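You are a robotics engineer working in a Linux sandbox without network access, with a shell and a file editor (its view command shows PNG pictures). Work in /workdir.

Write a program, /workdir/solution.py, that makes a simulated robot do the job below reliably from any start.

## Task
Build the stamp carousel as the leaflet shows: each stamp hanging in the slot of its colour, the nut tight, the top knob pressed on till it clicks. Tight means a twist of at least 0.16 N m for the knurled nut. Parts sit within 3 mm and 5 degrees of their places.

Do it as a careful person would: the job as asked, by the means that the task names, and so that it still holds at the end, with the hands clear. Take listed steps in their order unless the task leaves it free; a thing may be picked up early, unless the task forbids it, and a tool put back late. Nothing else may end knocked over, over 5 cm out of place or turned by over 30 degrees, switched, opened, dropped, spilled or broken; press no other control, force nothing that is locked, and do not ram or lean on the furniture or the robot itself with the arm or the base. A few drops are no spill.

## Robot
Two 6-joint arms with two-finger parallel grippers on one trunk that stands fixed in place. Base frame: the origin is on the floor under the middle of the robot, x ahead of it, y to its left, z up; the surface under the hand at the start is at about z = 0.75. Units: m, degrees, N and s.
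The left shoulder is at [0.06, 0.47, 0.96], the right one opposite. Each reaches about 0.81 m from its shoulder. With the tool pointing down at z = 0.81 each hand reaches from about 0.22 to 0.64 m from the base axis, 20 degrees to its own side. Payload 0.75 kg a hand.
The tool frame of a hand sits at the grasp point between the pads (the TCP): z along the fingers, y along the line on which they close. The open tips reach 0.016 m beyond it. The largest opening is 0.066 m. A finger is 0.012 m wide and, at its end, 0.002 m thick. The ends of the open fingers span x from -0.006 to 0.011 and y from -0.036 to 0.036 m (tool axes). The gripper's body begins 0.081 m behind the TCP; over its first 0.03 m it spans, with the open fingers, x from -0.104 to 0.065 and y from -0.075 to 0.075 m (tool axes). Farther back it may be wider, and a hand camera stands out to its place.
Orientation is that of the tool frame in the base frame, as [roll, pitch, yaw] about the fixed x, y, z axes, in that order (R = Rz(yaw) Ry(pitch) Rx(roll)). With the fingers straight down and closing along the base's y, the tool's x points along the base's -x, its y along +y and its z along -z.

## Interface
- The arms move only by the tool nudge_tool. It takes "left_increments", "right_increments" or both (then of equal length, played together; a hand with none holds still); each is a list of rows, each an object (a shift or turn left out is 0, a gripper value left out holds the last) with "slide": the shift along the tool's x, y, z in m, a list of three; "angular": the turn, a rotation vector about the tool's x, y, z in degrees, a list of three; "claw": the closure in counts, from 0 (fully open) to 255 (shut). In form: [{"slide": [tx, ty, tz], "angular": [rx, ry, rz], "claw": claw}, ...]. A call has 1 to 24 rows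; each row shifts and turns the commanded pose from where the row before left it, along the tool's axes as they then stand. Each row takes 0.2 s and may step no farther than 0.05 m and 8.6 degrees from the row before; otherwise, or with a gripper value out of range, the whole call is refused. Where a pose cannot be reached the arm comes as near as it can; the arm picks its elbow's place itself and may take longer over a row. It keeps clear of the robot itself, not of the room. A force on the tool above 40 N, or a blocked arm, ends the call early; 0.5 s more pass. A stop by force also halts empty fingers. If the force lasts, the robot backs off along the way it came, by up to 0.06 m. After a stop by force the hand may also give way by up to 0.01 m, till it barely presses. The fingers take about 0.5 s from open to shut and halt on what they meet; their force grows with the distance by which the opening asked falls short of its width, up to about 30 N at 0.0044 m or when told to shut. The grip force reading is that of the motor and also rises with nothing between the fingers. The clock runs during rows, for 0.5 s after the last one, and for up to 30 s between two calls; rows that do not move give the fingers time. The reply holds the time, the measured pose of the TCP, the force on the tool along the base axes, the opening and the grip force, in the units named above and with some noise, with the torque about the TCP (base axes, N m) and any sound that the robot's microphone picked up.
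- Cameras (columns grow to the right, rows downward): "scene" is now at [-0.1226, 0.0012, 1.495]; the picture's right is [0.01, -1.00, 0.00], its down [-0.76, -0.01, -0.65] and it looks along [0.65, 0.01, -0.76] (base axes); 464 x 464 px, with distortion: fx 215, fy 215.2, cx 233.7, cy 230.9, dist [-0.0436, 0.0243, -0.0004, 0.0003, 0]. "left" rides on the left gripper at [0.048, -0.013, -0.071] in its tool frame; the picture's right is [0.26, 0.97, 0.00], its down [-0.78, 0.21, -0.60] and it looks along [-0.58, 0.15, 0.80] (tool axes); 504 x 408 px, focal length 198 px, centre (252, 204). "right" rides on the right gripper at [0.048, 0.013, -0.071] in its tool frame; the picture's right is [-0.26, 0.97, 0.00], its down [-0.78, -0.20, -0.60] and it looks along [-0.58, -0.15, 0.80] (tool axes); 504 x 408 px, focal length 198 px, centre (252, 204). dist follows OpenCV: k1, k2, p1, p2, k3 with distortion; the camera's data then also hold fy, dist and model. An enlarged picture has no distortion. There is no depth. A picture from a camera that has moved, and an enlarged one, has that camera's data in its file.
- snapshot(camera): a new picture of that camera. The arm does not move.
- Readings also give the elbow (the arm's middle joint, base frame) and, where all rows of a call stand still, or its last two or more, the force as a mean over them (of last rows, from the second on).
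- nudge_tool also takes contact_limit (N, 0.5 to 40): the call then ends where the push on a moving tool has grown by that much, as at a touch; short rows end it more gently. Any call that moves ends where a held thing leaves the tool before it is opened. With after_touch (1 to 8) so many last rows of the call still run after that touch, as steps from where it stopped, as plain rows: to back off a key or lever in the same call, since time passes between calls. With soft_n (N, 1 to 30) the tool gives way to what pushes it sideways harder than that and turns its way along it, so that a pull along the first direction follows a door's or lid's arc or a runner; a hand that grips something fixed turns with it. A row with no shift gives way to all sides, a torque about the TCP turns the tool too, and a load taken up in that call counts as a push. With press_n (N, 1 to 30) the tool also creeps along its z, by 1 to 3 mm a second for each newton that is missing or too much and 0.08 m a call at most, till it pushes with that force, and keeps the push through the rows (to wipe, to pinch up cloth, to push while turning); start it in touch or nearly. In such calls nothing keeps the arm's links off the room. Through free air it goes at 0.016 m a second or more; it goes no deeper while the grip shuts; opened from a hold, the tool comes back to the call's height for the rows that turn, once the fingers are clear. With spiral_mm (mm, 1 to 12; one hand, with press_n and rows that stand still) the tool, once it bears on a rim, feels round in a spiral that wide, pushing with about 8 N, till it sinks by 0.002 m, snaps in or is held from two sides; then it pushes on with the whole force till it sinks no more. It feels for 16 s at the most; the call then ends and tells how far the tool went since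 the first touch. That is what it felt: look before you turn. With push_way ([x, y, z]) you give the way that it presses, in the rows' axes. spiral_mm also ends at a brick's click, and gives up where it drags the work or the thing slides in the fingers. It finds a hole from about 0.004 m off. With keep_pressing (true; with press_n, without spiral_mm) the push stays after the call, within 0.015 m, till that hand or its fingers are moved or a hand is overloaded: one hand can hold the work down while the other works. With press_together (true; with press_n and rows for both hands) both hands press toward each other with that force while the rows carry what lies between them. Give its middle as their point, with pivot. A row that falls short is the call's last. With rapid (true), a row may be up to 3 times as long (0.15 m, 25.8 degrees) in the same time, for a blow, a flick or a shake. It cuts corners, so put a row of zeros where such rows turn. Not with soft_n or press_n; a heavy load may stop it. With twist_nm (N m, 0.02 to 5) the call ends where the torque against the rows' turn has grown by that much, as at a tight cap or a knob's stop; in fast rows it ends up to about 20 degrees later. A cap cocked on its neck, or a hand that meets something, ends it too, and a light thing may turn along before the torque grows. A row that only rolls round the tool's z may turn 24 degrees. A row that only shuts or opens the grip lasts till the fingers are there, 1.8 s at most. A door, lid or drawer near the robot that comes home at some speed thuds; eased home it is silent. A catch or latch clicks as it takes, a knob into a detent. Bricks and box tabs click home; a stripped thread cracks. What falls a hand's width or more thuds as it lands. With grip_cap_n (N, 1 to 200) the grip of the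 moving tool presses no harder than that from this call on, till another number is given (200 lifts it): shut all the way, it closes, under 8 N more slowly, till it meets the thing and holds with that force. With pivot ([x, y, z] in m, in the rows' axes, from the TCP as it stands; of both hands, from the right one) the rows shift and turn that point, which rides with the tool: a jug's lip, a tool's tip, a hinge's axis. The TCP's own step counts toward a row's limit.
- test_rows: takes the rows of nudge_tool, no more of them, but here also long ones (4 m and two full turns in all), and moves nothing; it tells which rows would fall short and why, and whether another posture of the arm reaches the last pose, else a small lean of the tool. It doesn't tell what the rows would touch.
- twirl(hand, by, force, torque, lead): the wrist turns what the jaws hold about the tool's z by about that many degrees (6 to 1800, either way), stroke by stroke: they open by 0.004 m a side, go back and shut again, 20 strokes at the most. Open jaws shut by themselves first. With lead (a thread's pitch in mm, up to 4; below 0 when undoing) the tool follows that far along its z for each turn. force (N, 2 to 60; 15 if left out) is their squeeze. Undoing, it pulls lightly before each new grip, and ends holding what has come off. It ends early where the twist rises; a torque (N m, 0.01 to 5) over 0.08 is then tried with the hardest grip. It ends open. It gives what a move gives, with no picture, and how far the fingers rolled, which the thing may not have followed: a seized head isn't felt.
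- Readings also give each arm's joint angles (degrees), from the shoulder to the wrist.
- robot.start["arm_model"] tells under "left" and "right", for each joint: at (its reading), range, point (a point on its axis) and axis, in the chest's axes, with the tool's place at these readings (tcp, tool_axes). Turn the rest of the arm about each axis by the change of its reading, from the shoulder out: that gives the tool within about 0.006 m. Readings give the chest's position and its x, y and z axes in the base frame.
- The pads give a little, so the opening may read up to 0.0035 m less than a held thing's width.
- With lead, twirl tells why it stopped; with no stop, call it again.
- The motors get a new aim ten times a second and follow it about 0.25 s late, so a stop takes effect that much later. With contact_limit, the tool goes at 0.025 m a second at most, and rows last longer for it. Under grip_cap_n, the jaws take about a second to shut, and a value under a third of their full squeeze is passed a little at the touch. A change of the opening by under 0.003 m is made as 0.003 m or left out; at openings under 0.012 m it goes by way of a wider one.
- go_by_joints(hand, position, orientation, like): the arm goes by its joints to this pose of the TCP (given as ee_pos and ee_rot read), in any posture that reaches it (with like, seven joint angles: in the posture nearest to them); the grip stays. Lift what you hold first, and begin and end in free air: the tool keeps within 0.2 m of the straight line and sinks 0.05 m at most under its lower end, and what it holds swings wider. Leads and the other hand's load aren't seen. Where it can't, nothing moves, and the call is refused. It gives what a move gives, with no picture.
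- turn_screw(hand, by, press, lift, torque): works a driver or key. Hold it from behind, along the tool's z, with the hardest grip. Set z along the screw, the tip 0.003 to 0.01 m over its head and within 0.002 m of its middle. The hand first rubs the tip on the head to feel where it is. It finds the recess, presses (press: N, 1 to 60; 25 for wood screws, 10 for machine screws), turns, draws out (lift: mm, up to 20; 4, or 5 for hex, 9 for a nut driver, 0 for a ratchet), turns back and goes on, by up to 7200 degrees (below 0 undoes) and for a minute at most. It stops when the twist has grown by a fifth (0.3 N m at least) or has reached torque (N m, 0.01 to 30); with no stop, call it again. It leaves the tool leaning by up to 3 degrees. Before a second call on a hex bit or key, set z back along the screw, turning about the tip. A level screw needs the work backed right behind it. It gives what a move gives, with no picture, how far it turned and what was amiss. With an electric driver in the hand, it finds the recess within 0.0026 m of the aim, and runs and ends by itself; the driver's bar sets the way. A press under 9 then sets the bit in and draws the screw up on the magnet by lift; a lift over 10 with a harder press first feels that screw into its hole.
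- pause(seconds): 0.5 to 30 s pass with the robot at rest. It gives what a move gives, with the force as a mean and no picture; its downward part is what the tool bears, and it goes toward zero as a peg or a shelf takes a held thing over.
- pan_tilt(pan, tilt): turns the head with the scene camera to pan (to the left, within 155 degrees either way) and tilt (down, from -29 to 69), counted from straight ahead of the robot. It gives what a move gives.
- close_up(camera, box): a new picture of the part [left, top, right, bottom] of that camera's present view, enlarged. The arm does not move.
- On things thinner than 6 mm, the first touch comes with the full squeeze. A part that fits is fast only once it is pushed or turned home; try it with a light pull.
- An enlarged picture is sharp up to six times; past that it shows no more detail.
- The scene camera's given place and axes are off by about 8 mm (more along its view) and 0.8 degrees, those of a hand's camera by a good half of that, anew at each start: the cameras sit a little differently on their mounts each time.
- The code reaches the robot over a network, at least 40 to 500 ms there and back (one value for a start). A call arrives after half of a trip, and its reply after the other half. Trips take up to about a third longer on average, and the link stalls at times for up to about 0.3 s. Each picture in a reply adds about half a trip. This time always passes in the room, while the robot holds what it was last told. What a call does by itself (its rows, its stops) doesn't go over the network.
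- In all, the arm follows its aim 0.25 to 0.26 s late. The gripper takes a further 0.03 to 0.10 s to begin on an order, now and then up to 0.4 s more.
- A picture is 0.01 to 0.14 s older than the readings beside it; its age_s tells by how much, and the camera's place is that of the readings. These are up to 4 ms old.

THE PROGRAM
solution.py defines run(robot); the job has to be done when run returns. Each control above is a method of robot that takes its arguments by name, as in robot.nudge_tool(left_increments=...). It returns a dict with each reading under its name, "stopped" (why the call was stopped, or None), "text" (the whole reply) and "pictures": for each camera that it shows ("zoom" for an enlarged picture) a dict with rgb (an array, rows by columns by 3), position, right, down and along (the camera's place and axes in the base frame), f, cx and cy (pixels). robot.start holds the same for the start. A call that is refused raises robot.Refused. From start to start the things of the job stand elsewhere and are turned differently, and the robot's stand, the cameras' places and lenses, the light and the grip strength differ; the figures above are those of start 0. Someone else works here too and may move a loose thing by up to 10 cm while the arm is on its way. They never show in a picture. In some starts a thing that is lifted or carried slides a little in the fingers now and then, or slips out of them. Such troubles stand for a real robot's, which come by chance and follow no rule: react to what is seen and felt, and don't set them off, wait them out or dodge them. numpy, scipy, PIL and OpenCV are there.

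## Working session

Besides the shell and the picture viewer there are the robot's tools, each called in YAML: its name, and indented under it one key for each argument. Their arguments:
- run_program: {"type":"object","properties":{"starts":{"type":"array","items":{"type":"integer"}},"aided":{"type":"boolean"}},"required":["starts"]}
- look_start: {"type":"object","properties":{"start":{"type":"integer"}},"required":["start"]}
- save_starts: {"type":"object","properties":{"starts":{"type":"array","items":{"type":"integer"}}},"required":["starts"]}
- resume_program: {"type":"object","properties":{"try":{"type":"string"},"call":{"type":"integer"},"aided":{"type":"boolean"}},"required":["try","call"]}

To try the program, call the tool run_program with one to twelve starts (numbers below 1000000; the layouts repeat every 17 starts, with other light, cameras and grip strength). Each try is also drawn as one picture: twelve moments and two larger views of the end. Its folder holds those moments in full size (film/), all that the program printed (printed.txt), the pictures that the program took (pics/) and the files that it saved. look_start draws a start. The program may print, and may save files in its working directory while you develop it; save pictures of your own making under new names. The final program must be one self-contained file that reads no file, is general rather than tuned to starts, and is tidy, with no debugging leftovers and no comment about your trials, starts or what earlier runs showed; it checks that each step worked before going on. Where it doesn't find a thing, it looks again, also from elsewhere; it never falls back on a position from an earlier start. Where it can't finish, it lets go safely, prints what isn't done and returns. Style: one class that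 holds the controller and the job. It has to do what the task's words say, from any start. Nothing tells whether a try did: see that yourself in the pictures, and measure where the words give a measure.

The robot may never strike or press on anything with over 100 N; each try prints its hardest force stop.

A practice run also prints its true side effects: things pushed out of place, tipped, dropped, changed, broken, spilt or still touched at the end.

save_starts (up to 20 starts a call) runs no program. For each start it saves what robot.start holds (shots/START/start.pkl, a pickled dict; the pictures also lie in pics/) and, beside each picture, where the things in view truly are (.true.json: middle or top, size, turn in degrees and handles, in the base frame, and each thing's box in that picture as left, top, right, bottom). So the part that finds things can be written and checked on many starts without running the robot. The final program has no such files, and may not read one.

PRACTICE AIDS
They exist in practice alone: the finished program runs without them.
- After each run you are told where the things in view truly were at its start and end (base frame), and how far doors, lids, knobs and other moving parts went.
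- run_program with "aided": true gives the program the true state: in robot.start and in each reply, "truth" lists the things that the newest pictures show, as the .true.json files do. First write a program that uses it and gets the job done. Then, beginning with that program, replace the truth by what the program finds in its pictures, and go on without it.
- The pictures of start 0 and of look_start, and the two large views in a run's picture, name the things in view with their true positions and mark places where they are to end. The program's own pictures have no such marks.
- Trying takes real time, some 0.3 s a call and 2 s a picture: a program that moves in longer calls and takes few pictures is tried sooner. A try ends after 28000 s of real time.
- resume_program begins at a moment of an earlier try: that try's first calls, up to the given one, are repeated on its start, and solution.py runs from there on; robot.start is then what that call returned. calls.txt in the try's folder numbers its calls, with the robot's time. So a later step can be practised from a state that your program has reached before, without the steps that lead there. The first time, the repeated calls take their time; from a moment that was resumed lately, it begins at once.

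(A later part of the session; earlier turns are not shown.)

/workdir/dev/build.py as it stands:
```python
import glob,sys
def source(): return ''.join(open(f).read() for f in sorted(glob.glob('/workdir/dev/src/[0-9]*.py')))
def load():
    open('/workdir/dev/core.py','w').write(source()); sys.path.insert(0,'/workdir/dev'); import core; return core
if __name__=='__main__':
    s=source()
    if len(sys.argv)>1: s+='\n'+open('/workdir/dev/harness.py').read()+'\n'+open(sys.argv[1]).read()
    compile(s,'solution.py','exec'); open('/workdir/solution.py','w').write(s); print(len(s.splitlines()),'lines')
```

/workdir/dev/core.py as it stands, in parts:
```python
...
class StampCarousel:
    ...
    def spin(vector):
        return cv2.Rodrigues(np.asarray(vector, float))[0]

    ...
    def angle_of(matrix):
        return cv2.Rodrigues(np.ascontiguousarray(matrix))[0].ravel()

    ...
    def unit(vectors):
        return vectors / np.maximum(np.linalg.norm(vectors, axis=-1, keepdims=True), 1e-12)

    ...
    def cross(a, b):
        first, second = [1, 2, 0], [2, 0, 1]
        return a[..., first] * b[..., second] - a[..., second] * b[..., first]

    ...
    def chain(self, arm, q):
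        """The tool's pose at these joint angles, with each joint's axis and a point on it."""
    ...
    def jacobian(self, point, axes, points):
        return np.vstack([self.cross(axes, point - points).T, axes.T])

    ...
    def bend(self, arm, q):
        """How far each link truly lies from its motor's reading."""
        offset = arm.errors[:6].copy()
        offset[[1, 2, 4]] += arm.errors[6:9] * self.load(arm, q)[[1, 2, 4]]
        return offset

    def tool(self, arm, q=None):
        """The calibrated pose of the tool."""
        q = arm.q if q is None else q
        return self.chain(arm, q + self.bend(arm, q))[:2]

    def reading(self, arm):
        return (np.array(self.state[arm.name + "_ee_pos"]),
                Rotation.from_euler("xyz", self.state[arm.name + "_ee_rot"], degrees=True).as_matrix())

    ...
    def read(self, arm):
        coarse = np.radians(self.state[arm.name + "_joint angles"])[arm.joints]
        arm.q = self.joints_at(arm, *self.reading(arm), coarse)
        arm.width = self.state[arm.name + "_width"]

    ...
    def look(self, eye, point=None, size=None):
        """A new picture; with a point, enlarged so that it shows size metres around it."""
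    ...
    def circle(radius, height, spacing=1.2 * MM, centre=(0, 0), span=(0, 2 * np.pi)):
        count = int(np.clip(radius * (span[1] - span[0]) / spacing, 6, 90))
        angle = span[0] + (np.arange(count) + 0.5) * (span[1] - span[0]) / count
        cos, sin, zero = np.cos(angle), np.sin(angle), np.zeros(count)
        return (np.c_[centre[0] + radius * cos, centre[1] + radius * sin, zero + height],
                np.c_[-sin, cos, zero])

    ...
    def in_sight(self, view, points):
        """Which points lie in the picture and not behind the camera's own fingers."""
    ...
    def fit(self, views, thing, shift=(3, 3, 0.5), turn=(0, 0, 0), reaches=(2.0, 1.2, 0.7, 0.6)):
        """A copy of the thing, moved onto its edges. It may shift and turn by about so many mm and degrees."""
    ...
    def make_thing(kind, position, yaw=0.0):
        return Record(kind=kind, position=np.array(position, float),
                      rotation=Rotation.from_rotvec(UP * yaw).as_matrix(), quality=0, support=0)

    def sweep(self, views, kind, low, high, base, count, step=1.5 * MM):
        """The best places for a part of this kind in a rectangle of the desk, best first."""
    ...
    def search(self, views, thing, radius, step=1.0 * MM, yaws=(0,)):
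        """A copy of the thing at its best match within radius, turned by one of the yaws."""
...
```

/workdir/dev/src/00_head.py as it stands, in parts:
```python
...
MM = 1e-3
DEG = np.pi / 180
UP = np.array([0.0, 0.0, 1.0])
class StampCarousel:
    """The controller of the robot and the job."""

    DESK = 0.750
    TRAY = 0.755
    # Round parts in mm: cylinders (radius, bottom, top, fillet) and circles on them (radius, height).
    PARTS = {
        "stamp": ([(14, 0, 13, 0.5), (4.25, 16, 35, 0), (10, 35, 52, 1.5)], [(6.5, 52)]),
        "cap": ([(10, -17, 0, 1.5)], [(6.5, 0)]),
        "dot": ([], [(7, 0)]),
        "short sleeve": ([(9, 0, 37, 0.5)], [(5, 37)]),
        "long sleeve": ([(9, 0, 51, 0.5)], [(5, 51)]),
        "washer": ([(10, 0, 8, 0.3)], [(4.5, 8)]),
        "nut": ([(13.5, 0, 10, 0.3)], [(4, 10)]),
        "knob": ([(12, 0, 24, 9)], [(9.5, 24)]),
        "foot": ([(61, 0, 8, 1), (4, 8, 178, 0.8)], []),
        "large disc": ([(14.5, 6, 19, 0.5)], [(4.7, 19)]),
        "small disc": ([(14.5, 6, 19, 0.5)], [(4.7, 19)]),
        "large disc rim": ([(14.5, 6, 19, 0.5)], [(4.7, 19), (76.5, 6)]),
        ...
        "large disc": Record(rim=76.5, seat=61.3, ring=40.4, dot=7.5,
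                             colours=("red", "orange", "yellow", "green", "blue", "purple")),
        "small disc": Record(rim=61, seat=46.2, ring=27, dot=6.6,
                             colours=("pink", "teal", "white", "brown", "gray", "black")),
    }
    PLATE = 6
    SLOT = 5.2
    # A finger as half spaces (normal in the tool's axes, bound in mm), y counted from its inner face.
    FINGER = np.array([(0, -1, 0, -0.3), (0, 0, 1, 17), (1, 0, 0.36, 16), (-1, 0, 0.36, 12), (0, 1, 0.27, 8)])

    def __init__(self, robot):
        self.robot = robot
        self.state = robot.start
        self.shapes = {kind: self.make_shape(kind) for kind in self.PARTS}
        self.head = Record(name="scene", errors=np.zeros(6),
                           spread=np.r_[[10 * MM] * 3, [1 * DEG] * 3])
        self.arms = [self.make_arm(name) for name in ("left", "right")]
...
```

```bash
cd /workdir/dev/src; cat > 20_motion.py <<'E'

    # ------------------------------------------------------------------ motion

    def call(self, control, **arguments):
        self.state = getattr(self.robot, control)(**arguments)
        for arm in self.arms:
            self.read(arm)
        return self.state

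    @staticmethod
    def bare(tilt, reach=0.0):
        """The hold of an empty hand: a point on the tool's axis, and up in the tool's axes at this tilt."""
        return Record(point=np.array([0, 0, reach]), up=-np.array([np.sin(tilt * DEG), 0, np.cos(tilt * DEG)]))

    def pose(self, arm, point, hold, turn=0.0):
        """The pose that has the hold upright at the point, the tool facing away from the shoulder but for turn."""
        side = self.unit(np.array([0, 1.0, 0]) - hold.up[1] * hold.up)
        bearing = np.arctan2(*(point - arm.shoulder)[1::-1]) + turn * DEG
        rotation = self.spin(UP * bearing) @ np.array([self.cross(side, hold.up), side, hold.up])
        return Record(point=np.array(point, float), rotation=rotation, local=hold.point)

    def stretch(self, arm, pose):
        """How far the wrist is from the shoulder in this pose."""
        return np.linalg.norm(pose.point - pose.rotation @ (pose.local + UP * self.HAND) - arm.shoulder)

    def within_reach(self, arm, pose):
        """The pose, drawn toward the shoulder as far as is needed to reach it."""
        wrist = pose.point - pose.rotation @ (pose.local + UP * self.HAND) - arm.shoulder
        beyond = np.hypot(*wrist[:2]) - np.sqrt(max((self.STRETCH + 5 * MM) ** 2 - wrist[2] ** 2, 0))
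        return Record(point=pose.point - max(beyond, 0) * self.unit(wrist * [1, 1, 0]),
                      rotation=pose.rotation, local=pose.local)

    def solve(self, arm, pose, q):
        """Joint readings for a pose. Its turn about the vertical gives way to keep the forearm's roll small."""
        weight = 1 / np.array([0.1 * MM] * 3 + [0.1 * DEG, 0.1 * DEG, 8 * DEG])
        roll = np.eye(6)[3] / (20 * DEG) ** 2
        for _ in range(15):
            true = q + self.bend(arm, q)
            position, rotation, axes, points = self.chain(arm, true)
            point = position + rotation @ pose.local
            lean = self.cross(rotation @ pose.rotation[2], UP)
            miss = np.r_[pose.point - point, lean[:2], self.angle_of(pose.rotation @ rotation.T)[2]] * weight
            system = self.jacobian(point, axes, points) * weight[:, None]
            step = np.linalg.solve(system.T @ system + np.diag(roll + 1), system.T @ miss - roll * true)
            q = np.clip(q + step * min(1, 0.3 / np.abs(step).max()), *arm.limits.T)
            q[2] = max(q[2], self.STRAIGHT_ELBOW)
            if np.abs(step).max() < 0.03 * DEG:
                break
        return q

    def present(self, arm, local):
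        position, rotation = self.tool(arm)
        return Record(point=position + rotation @ local, rotation=rotation, local=local)

    def between(self, arm, first, last, pace):
        """Poses from after the first to the last, at most pace apart, on an arc about the shoulder."""
        ends, turns = [], []
        for pose in (first, last):
            x, y, z = pose.point - arm.shoulder
            ends.append(np.array([np.arctan2(y, x), np.hypot(x, y), z]))
            turns.append(self.spin(-UP * ends[-1][0]) @ pose.rotation)
        swing = self.angle_of(turns[1] @ turns[0].T)
        count = int(max(np.linalg.norm(last.point - first.point) / pace,
                        (np.linalg.norm(swing) + abs(ends[1][0] - ends[0][0])) / (pace * 200 * DEG))) + 1
        poses = []
        for share in np.arange(1, count + 1) / count:
            bearing, radius, z = ends[0] + share * (ends[1] - ends[0])
            poses.append(self.within_reach(arm, Record(
                point=arm.shoulder + [radius * np.cos(bearing), radius * np.sin(bearing), z],
                rotation=self.spin(UP * bearing) @ self.spin(share * swing) @ turns[0], local=last.local)))
        return poses

    def lead(self, arm, q, way):
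        """The command that brings the joints to q against their sag and, going this way, their friction."""
        load = self.load(arm, q)
        sag = np.array([0, -0.12 - 0.17 * load[1], -0.1 * load[2], 0, -0.35 * load[4], 0])
        friction = np.array([0.11, 0.43 + 0.087 * abs(load[1]), 0.41, 0.1, 0.13, 0.1])
        return q + (sag + friction * way) * DEG

    def send(self, arm, commands, rest=2, **options):
        """Plays joint commands as rows. Returns why the robot stopped early, or None."""
        rows, ends = [], []
        position, rotation = arm.command
        for q in commands:
            goal, turned = self.chain(arm, q)[:2]
            swing = self.angle_of(rotation.T @ turned)
            count = int(max(np.linalg.norm(goal - position) / 0.048, np.linalg.norm(swing) / (8.3 * DEG))) + 1
            step = (goal - position) / count
            for _ in range(count):
                rows.append({"slide": (rotation.T @ step).tolist(), "angular": np.degrees(swing / count).tolist()})
                position, rotation = position + step, rotation @ self.spin(swing / count)
                ends.append((position, rotation))
        rows += [{"slide": [0, 0, 0]}] * rest
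        ends += [(position, rotation)] * rest
        for first in range(0, len(rows), 24):
            reply = self.call("nudge_tool", **{arm.name + "_increments": rows[first:first + 24]}, **options)
            arm.command = ends[:first + 24][-1]
            if reply["stopped"] or "commanded pose" in reply["text"]:
                arm.command = self.reading(arm)
                return reply["stopped"] or "fell short"
        return None

    def follow(self, arm, poses, rest=2, **options):
        """Moves through the poses, taking up each joint's friction as it changes its way."""
        q, held_at, commands = arm.q, arm.q, []
        for pose in poses:
            q = self.solve(arm, pose, q)
            way = np.clip((q - held_at) / (0.05 * DEG), -1, 1)
            if not commands and len(poses) > 1:
                commands.append(self.lead(arm, arm.q, 0.9 * way))
            held_at = np.where(np.abs(way) == 1, q, held_at)
            commands.append(self.lead(arm, q, way))
        return self.send(arm, commands, rest, **options)

    def miss(self, arm, pose):
        return pose.point - self.present(arm, pose.local).point

    def settle(self, arm, pose, tolerance):
        """Corrects the pose until it is met within tolerance sideways, and twice that in height."""
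        extra = np.zeros(3)
        for _ in range(7):
            miss = self.miss(arm, pose)
            if np.hypot(*miss[:2]) < tolerance and abs(miss[2]) < 2 * tolerance:
                return True
            extra = 0.7 * extra + 0.4 * np.clip(miss, -3 * MM, 3 * MM)
            self.follow(arm, [Record(point=pose.point + extra, rotation=pose.rotation, local=pose.local)], rest=3)
        return False

    def move(self, arm, pose, pace=0.008, tolerance=None, **options):
        """Goes straight to a pose nearby, pace metres a row."""
        stopped = self.follow(arm, self.between(arm, self.present(arm, pose.local), pose, pace), **options)
        if tolerance and not stopped:
            self.settle(arm, pose, tolerance)
        return stopped

    def anchor(self, arm):
        """Gives the arm a known commanded pose where it stands."""
        q = self.lead(arm, arm.q, 0)
        position, rotation = self.chain(arm, q)[:2]
        try:
            self.call("go_by_joints", hand=arm.name, position=position.tolist(),
                      orientation=Rotation.from_matrix(rotation).as_euler("xyz", degrees=True).tolist(),
                      like=np.degrees(np.insert(q, 2, 0)).tolist())
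            arm.command = position, rotation
        except self.robot.Refused:
            arm.command = arm.command or self.reading(arm)

    def open_to(self, arm, width):
        """Sets the opening of the fingers; 0 shuts them with their full force."""
        claw = 255 if width == 0 else int(np.clip(252 * (1 - width / self.OPENING), 0, 252))
        reply = self.call("nudge_tool", **{arm.name + "_increments": [{"claw": claw}, {"claw": claw}]})
        if reply["stopped"]:
            arm.command = self.reading(arm)

    # ------------------------------------------------------------------ keeping clear

    def hull(self, arm, width):
        """Points on the gripper, in the tool's axes."""
        x, y, z = arm.mount[0] + arm.errors[-6:-3]
        boxes = [((-27, 30), (-75, 75), (-115, -81)), ((-25, 25), (-30, 30), (-165, -115)),
                 ((-104, -55), (-22, 22), (-142, -100)), ((-55, -25), (-15, 15), (-135, -108)),
                 ((x / MM - 10, x / MM + 19), (y / MM - 13, y / MM + 13), (z / MM - 25, z / MM + 7))]
        for side in (-1, 1):
            for level in (16, 8, 0, -10, -20, -30, -40, -50, -65):
                depth = max(level, -50)
                boxes.append(((-11.5 + 0.36 * depth, 15.5 - 0.36 * depth),
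                              sorted(side * (width / 2 / MM + np.array([0, 7 - 0.27 * depth]))), (level, level)))
        points = [np.stack(np.meshgrid(*(np.linspace(low, high, int((high - low + 13) / 14) + 1) for low, high in box)),
                           axis=-1).reshape(-1, 3) for box in boxes]
        return np.vstack(points) * MM

    def obstacles(self, skip=()):
        """Upright cylinders (x, y, radius, top) around all parts that no hand holds."""
        cylinders = [np.zeros((0, 4))]
        for name, thing in self.things.items():
            if name not in skip and thing.place != "hand":
                solids = self.shapes[thing.kind + " rim" * (thing.kind in self.DISCS)].solids[:, [0, 2]]
                if thing.kind in self.DISCS:
                    solids = np.vstack([solids, [self.shapes[thing.kind].radius, 8 * MM]])
                cylinders.append(np.c_[np.tile(thing.position[:2], (len(solids), 1)),
                                       solids + [0, thing.position[2]]])
        return np.vstack(cylinders)

    def clearance(self, poses, points, cylinders, floor=0.0):
        """The least distance between points of the tool, in any of these poses, and the cylinders or the floor."""
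        least = 1.0
        for pose in poses:
            world = pose.point + (points - pose.local) @ pose.rotation.T
            near = cylinders[np.hypot(*(cylinders[:, :2] - pose.point[:2]).T) < cylinders[:, 2] + 0.3]
            aside = np.hypot(world[:, :1] - near[:, 0], world[:, 1:2] - near[:, 1]) - near[:, 2]
            above = world[:, 2:] - near[:, 3]
            gaps = np.hypot(np.maximum(aside, 0), np.maximum(above, 0)) + np.minimum(np.maximum(aside, above), 0)
            least = min(least, gaps.min(initial=1.0), world[:, 2].min() - floor)
        return least

    def carried(self, arm):
        """Points on the gripper and on what it holds."""
        points = self.hull(arm, arm.width)
        if arm.held is None:
            return points
        shape = self.shapes[arm.held.thing.kind]
        rings = [self.circle(radius, height, 8 * MM)[0] for radius in np.arange(shape.radius, 0, -10 * MM)
                 for height in (0, 8 * MM)]
        return np.vstack([points, arm.held.point + np.vstack(rings) @ arm.held.rotation.T])

    def travel(self, arm, goal, tolerance=None, margin=0.014):
        """Goes to a pose anywhere: up, across and down, no higher than is needed to keep clear of the parts."""
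        start = self.present(arm, goal.local)
        points, cylinders = self.carried(arm), self.obstacles()
        ends = min(self.clearance([start, goal], points, cylinders) - 2 * MM, margin)
        best = None
        for height in np.arange(max(start.point[2], goal.point[2]), 1.15, 0.015).tolist() or [1.15]:
            tops = [self.within_reach(arm, Record(point=np.r_[pose.point[:2], height], rotation=pose.rotation,
                                                  local=goal.local)) for pose in (start, goal)]
            across = self.between(arm, *tops, 0.012)
            room = min(self.clearance(across, points, cylinders, self.RIM) - margin,
                       self.clearance(self.between(arm, tops[1], goal, 0.012), points, cylinders) - ends)
            if best is None or room > best[0] + MM:
                best = room, tops
            if room >= 0:
                break
        first, second = best[1]
        poses = []
        for origin, target, pace in ((start, first, 0.022), (first, second, 0.032), (second, goal, 0.02)):
            if np.linalg.norm(target.point - origin.point) > MM or target is second:
                poses += self.between(arm, origin, target, pace) + [target]
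        stopped = self.follow(arm, poses[:-1])
        if tolerance and not stopped:
            self.settle(arm, goal, tolerance)
        return stopped

    def park(self, arm):
        """Moves the hand beside its shoulder, out of the way of the other hand and of the scene camera."""
        spot = arm.shoulder + [0.24, 0.1 * arm.shoulder[1], 0.06]
        if np.linalg.norm(self.tool(arm)[0] - spot) > 0.03:
            self.travel(arm, self.pose(arm, spot, self.bare(0)), margin=0.03)
E
cat > 50_survey.py <<'E'

    # ------------------------------------------------------------------ finding the parts

    def overview(self, rows=(-0.45, -0.18, 0.09, 0.36, 0.6)):
        """Enlarged pictures of the desk from the scene camera, with the hands out of the way."""
        for arm in self.arms:
            self.park(arm)
        return [self.look(self.head, np.array([0.43, y, self.DESK + 0.03]), 0.17) for y in rows]

    def seeing(self, views, thing):
        """The views that have the thing's middle in sight."""
        middle = thing.position + UP * self.shapes[thing.kind].height / 2
        return [view for view in views if self.in_sight(view, middle[None])[0]]

    def find_disc(self, views, kind, low, high):
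        discs = []
        for place in self.sweep(views, kind + " rim", low, high, self.TRAY, 2):
            near = self.seeing(views, place)
            if near:
                disc = self.search(near, self.make_thing(kind, place.position), 3 * MM, yaws=np.arange(0, 60, 2) * DEG)
                discs.append(self.fit(near, disc, (3, 3, 1), (0, 0, 3)))
        return max(discs, key=lambda disc: disc.quality, default=None)

    def slot_point(self, disc, slot, radius):
        """The point on a disc's top that lies radius mm from its middle, on the line of this slot."""
        angle = slot * np.pi / 3
        return disc.position + disc.rotation @ np.array([radius * np.cos(angle), radius * np.sin(angle), self.PLATE]) * MM

    def survey_poses(self, arm, centre, extras):
        """Poses that look at a group of marks with the wrist turned and tilted in many ways."""
        wishes = [(centre, 0, 0, 0.14), (centre, 15, 0, 0.11), (centre, 5, 35, 0.12), (centre, 0, 75, 0.12),
                  (centre, 30, 35, 0.12), (centre, 38, 0, 0.12), (centre, 30, -35, 0.12), (centre, 0, -70, 0.12),
                  (centre, -12, 0, 0.12)] + extras
        poses = []
        for point, tilt, turn, distance in wishes:
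            pose = self.within_reach(arm, self.pose(arm, point, self.bare(tilt, distance), turn))
            while self.clearance([pose], self.hull(arm, self.OPENING), self.obstacles()) < 0.04:
                pose.point[2] += 0.01
                pose = self.within_reach(arm, pose)
            poses.append(pose)
        return poses
E
python3 - <<'E'
p='00_head.py'; s=open(p).read()
s=s.replace("    TRAY = 0.755\n","""    TRAY = 0.755
    RIM = 0.765
    OPENING = 0.066
    HAND = 0.2
    STRETCH = 0.592
    STRAIGHT_ELBOW = 24 * DEG
""")
s=s.replace("(0, 1, 0.27, 8)])","(0, 1, 0.27, 8),\n                       (0, 0, -1, 55)])")
open(p,'w').write(s)
E
cat > /workdir/dev/harness.py <<'E'

import pickle as _pk, time as _time
class Logged:
    """dev only: logs every call"""
    def __init__(s,robot):
        s.r=robot; s.start=robot.start; s.Refused=robot.Refused; s.n=0; s.f=open('calls.pkl','wb'); s.put('start',{},robot.start)
    def put(s,name,kw,r):
        d={k:v for k,v in r.items() if k!='pictures'}
        d['pictures']={c:{k:(cv2.imencode('.png',v)[1] if k=='rgb' else v) for k,v in p.items()} for c,p in r.get('pictures',{}).items()}
        _pk.dump((name,kw,d),s.f); s.f.flush()
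    def __getattr__(s,name):
        def f(**kw):
            s.n+=1
            try: r=getattr(s.r,name)(**kw)
            except s.Refused as e:
                _pk.dump((name,kw,{'refused':str(e)}),s.f); raise
            s.put(name,kw,r); return r
        return f
E
cat > /workdir/dev/e1.py <<'E'
def run(robot):
    J=StampCarousel(Logged(robot))
    for a in J.arms: J.anchor(a)
    vs=J.overview()
    C=[J.fit(J.seeing(vs,c),c,(3,3,1)) for c in J.sweep(vs,'stamp',np.array([.18,-.58]),np.array([.68,.25]),.754,12)]
    for k,c in enumerate(C): c.place='desk'; J.things[k]=c
    for kind in J.DISCS:
        d=J.find_disc(vs,kind,np.array([.25,0.0]),np.array([.68,.72])); d.place='desk'; J.things[kind]=d
    f=J.sweep(vs,'foot',np.array([.3,-.15]),np.array([.68,.35]),.75,1)[0]; f.place='desk'; J.things['foot']=f
    P=np.array([c.position for c in C])+UP*.052
    far=P[np.argsort(-np.linalg.norm(P-J.right.shoulder,axis=1))[:3]].mean(0); near=P[np.argsort(np.linalg.norm(P-J.right.shoulder,axis=1))[:2]].mean(0)
    mid=(J.things['large disc'].position+J.things['small disc'].position)/2
    for arm,poses in ((J.right,J.survey_poses(J.right,P.mean(0),[(near,0,0,.1),(far,35,0,.08)])),(J.left,J.survey_poses(J.left,mid,[(J.things['small disc'].position,25,0,.1),(f.position+UP*.05,25,0,.16),(far,30,0,.2)]))):
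        E=[]
        for p in poses:
            st=J.travel(arm,p,margin=.03); E.append(np.linalg.norm(J.miss(arm,p))*1e3)
            if st: print('STOP',st)
            J.look(arm)
            J.look(arm,p.point,.1)
        print(np.round(E,1))
        J.park(arm)
E
cd /workdir; python3 dev/build.py dev/e1.py
```

```text
843 lines
```

run_program:
  starts: [17,19]
  aided: true

```text
start 17: the program ran to its end; ended at 106 s after 82 calls; force stops 0; side effects: none; picture: runs/013_start17/film.png
truly, at the start (base frame, m): carousel foot middle [0.494, -0.01, 0.839], turned -68.0 degrees; short sleeve middle [0.375, -0.424, 0.773], turned 49.0 degrees; large slotted disc middle [0.472, 0.395, 0.764], turned -88.0 degrees; knob stamp middle [0.428, -0.317, 0.781], turned -70.0 degrees; knob stamp middle [0.381, -0.13, 0.781], turned -174.0 degrees; knob stamp middle [0.513, -0.257, 0.781], turned -16.0 degrees; knob stamp middle [0.458, -0.412, 0.781], turned 74.0 degrees; knob stamp middle [0.397, -0.264, 0.781], turned -150.0 degrees; knob stamp middle [0.525, -0.138, 0.781], turned 23.0 degrees; long sleeve middle [0.469, -0.362, 0.78], turned 140.0 degrees; small slotted disc middle [0.454, 0.24, 0.764], turned -2.0 degrees; knob stamp middle [0.334, -0.207, 0.776], turned -102.0 degrees; knob stamp middle [0.513, -0.201, 0.781], turned -53.0 degrees; knob stamp middle [0.455, -0.145, 0.781], turned -16.0 degrees; knob stamp middle [0.579, -0.322, 0.776], turned 66.0 degrees; knob stamp middle [0.482, -0.306, 0.781], turned 147.0 degrees
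truly, at the end (base frame, m): carousel foot middle [0.494, -0.01, 0.839], turned -68.0 degrees; short sleeve middle [0.375, -0.424, 0.773], turned 49.0 degrees; large slotted disc middle [0.472, 0.395, 0.764], turned -88.0 degrees; knob stamp middle [0.428, -0.317, 0.781], turned -70.0 degrees; knob stamp middle [0.381, -0.13, 0.781], turned -174.0 degrees; knob stamp middle [0.513, -0.257, 0.781], turned -16.0 degrees; knob stamp middle [0.458, -0.412, 0.781], turned 74.0 degrees; knob stamp middle [0.397, -0.264, 0.781], turned -150.0 degrees; knob stamp middle [0.525, -0.138, 0.781], turned 23.0 degrees; long sleeve middle [0.469, -0.362, 0.78], turned 140.0 degrees; small slotted disc middle [0.454, 0.24, 0.764], turned -2.0 degrees; knob stamp middle [0.334, -0.207, 0.776], turned -102.0 degrees; knob stamp middle [0.513, -0.201, 0.781], turned -53.0 degrees; knob stamp middle [0.455, -0.145, 0.781], turned -16.0 degrees; knob stamp middle [0.579, -0.322, 0.776], turned 66.0 degrees; knob stamp middle [0.482, -0.306, 0.781], turned 147.0 degrees
[1.1 0.6 0.6 1.3 0.7 1.2 1.1 1.  1.5 1.2 1.8]
[1.  1.2 1.5 1.  1.5 0.5 0.9 0.5 0.8 0.4 1.7 1.9]

start 19: the program ran to its end; ended at 112 s after 82 calls; force stops 0; side effects: none; picture: runs/013_start19/film.png
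truly, at the start (base frame, m): carousel foot middle [0.48, 0.023, 0.839], turned -78.0 degrees; short sleeve middle [0.328, -0.097, 0.768], turned 55.0 degrees; large slotted disc middle [0.401, 0.374, 0.764], turned -90.0 degrees; knob stamp middle [0.472, -0.343, 0.781], turned 39.0 degrees; knob stamp middle [0.352, -0.166, 0.781], turned -20.0 degrees; knob stamp middle [0.411, -0.339, 0.781], turned 80.0 degrees; knob stamp middle [0.427, -0.107, 0.776], turned 78.0 degrees; knob stamp middle [0.359, -0.326, 0.781], turned 56.0 degrees; knob stamp middle [0.426, -0.217, 0.781], turned 145.0 degrees; long sleeve middle [0.386, -0.384, 0.78], turned -3.0 degrees; small slotted disc middle [0.401, 0.207, 0.764], turned -90.0 degrees; knob stamp middle [0.361, -0.27, 0.781], turned -92.0 degrees; knob stamp middle [0.497, -0.241, 0.781], turned -72.0 degrees; knob stamp middle [0.423, -0.16, 0.781], turned -18.0 degrees; knob stamp middle [0.489, -0.439, 0.781], turned -165.0 degrees; knob stamp middle [0.419, -0.272, 0.781], turned 56.0 degrees
truly, at the end (base frame, m): carousel foot middle [0.48, 0.023, 0.839], turned -78.0 degrees; short sleeve middle [0.328, -0.097, 0.768], turned 55.0 degrees; large slotted disc middle [0.401, 0.374, 0.764], turned -90.0 degrees; knob stamp middle [0.472, -0.343, 0.781], turned 39.0 degrees; knob stamp middle [0.352, -0.166, 0.781], turned -20.0 degrees; knob stamp middle [0.411, -0.339, 0.781], turned 80.0 degrees; knob stamp middle [0.427, -0.107, 0.776], turned 78.0 degrees; knob stamp middle [0.359, -0.326, 0.781], turned 56.0 degrees; knob stamp middle [0.426, -0.217, 0.781], turned 145.0 degrees; long sleeve middle [0.386, -0.384, 0.78], turned -3.0 degrees; small slotted disc middle [0.401, 0.207, 0.764], turned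 -90.0 degrees; knob stamp middle [0.361, -0.27, 0.781], turned -92.0 degrees; knob stamp middle [0.497, -0.241, 0.781], turned -72.0 degrees; knob stamp middle [0.423, -0.16, 0.781], turned -18.0 degrees; knob stamp middle [0.489, -0.439, 0.781], turned -165.0 degrees; knob stamp middle [0.419, -0.272, 0.781], turned 56.0 degrees
[1.8 1.  2.2 1.9 1.7 1.7 1.7 1.  1.3 1.3 2.8]
[  1.6   1.6   1.5   1.1   0.9   1.2   1.8   6.6   6.   48.  166.3 355.9]
```

```bash
cd /workdir; ls; ls dev dev/src runs; wc -l dev/src/*; cat dev/build.py dev/harness.py dev/e1.py
```

```text
dev
pics
runs
shots
solution.py
start0
dev:
an1.py
an2.py
an3.py
an4.py
an5.py
an6.py
an7.py
an8.py
an9.py
build.py
cal.pkl
core.py
e1.py
fric.pkl
harness.py
kin.py
lib0.py
mont.py
off.py
plot.py
poses.pkl
src
t1.py
t2.py
t3.py
topdown.py
vis0.py

dev/src:
00_head.py
10_kin.py
20_motion.py
30_vision.py
40_calib.py
50_survey.py

runs:
001_start0
003_start0
004_start0
005_start0
006_start1
006_start12
006_start3
006_start4
007_start14
007_start7
008_start0
009_start0
010_start0
010_start14
010_start7
011_start0
011_start7
012_start0
012_start7
013_start17
013_start19
   67 dev/src/00_head.py
   98 dev/src/10_kin.py
  236 dev/src/20_motion.py
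  291 dev/src/30_vision.py
   69 dev/src/40_calib.py
   41 dev/src/50_survey.py
  802 total
import glob,sys
def source(): return ''.join(open(f).read() for f in sorted(glob.glob('/workdir/dev/src/[0-9]*.py')))
def load():
    open('/workdir/dev/core.py','w').write(source()); sys.path.insert(0,'/workdir/dev'); import core; return core
if __name__=='__main__':
    s=source()
    if len(sys.argv)>1: s+='\n'+open('/workdir/dev/harness.py').read()+'\n'+open(sys.argv[1]).read()
    compile(s,'solution.py','exec'); open('/workdir/solution.py','w').write(s); print(len(s.splitlines()),'lines')

import pickle as _pk, time as _time
class Logged:
    """dev only: logs every call"""
    def __init__(s,robot):
        s.r=robot; s.start=robot.start; s.Refused=robot.Refused; s.n=0; s.f=open('calls.pkl','wb'); s.put('start',{},robot.start)
    def put(s,name,kw,r):
        d={k:v for k,v in r.items() if k!='pictures'}
        d['pictures']={c:{k:(cv2.imencode('.png',v)[1] if k=='rgb' else v) for k,v in p.items()} for c,p in r.get('pictures',{}).items()}
        _pk.dump((name,kw,d),s.f); s.f.flush()
    def __getattr__(s,name):
        def f(**kw):
            s.n+=1
            try: r=getattr(s.r,name)(**kw)
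            except s.Refused as e:
                _pk.dump((name,kw,{'refused':str(e)}),s.f); raise
            s.put(name,kw,r); return r
        return f
def run(robot):
    J=StampCarousel(Logged(robot))
    for a in J.arms: J.anchor(a)
    vs=J.overview()
    C=[J.fit(J.seeing(vs,c),c,(3,3,1)) for c in J.sweep(vs,'stamp',np.array([.18,-.58]),np.array([.68,.25]),.754,12)]
    for k,c in enumerate(C): c.place='desk'; J.things[k]=c
    for kind in J.DISCS:
        d=J.find_disc(vs,kind,np.array([.25,0.0]),np.array([.68,.72])); d.place='desk'; J.things[kind]=d
    f=J.sweep(vs,'foot',np.array([.3,-.15]),np.array([.68,.35]),.75,1)[0]; f.place='desk'; J.things['foot']=f
    P=np.array([c.position for c in C])+UP*.052
    far=P[np.argsort(-np.linalg.norm(P-J.right.shoulder,axis=1))[:3]].mean(0); near=P[np.argsort(np.linalg.norm(P-J.right.shoulder,axis=1))[:2]].mean(0)
    mid=(J.things['large disc'].position+J.things['small disc'].position)/2
    for arm,poses in ((J.right,J.survey_poses(J.right,P.mean(0),[(near,0,0,.1),(far,35,0,.08)])),(J.left,J.survey_poses(J.left,mid,[(J.things['small disc'].position,25,0,.1),(f.position+UP*.05,25,0,.16),(far,30,0,.2)]))):
        E=[]
        for p in poses:
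            st=J.travel(arm,p,margin=.03); E.append(np.linalg.norm(J.miss(arm,p))*1e3)
            if st: print('STOP',st)
            J.look(arm)
            J.look(arm,p.point,.1)
        print(np.round(E,1))
        J.park(arm)
```

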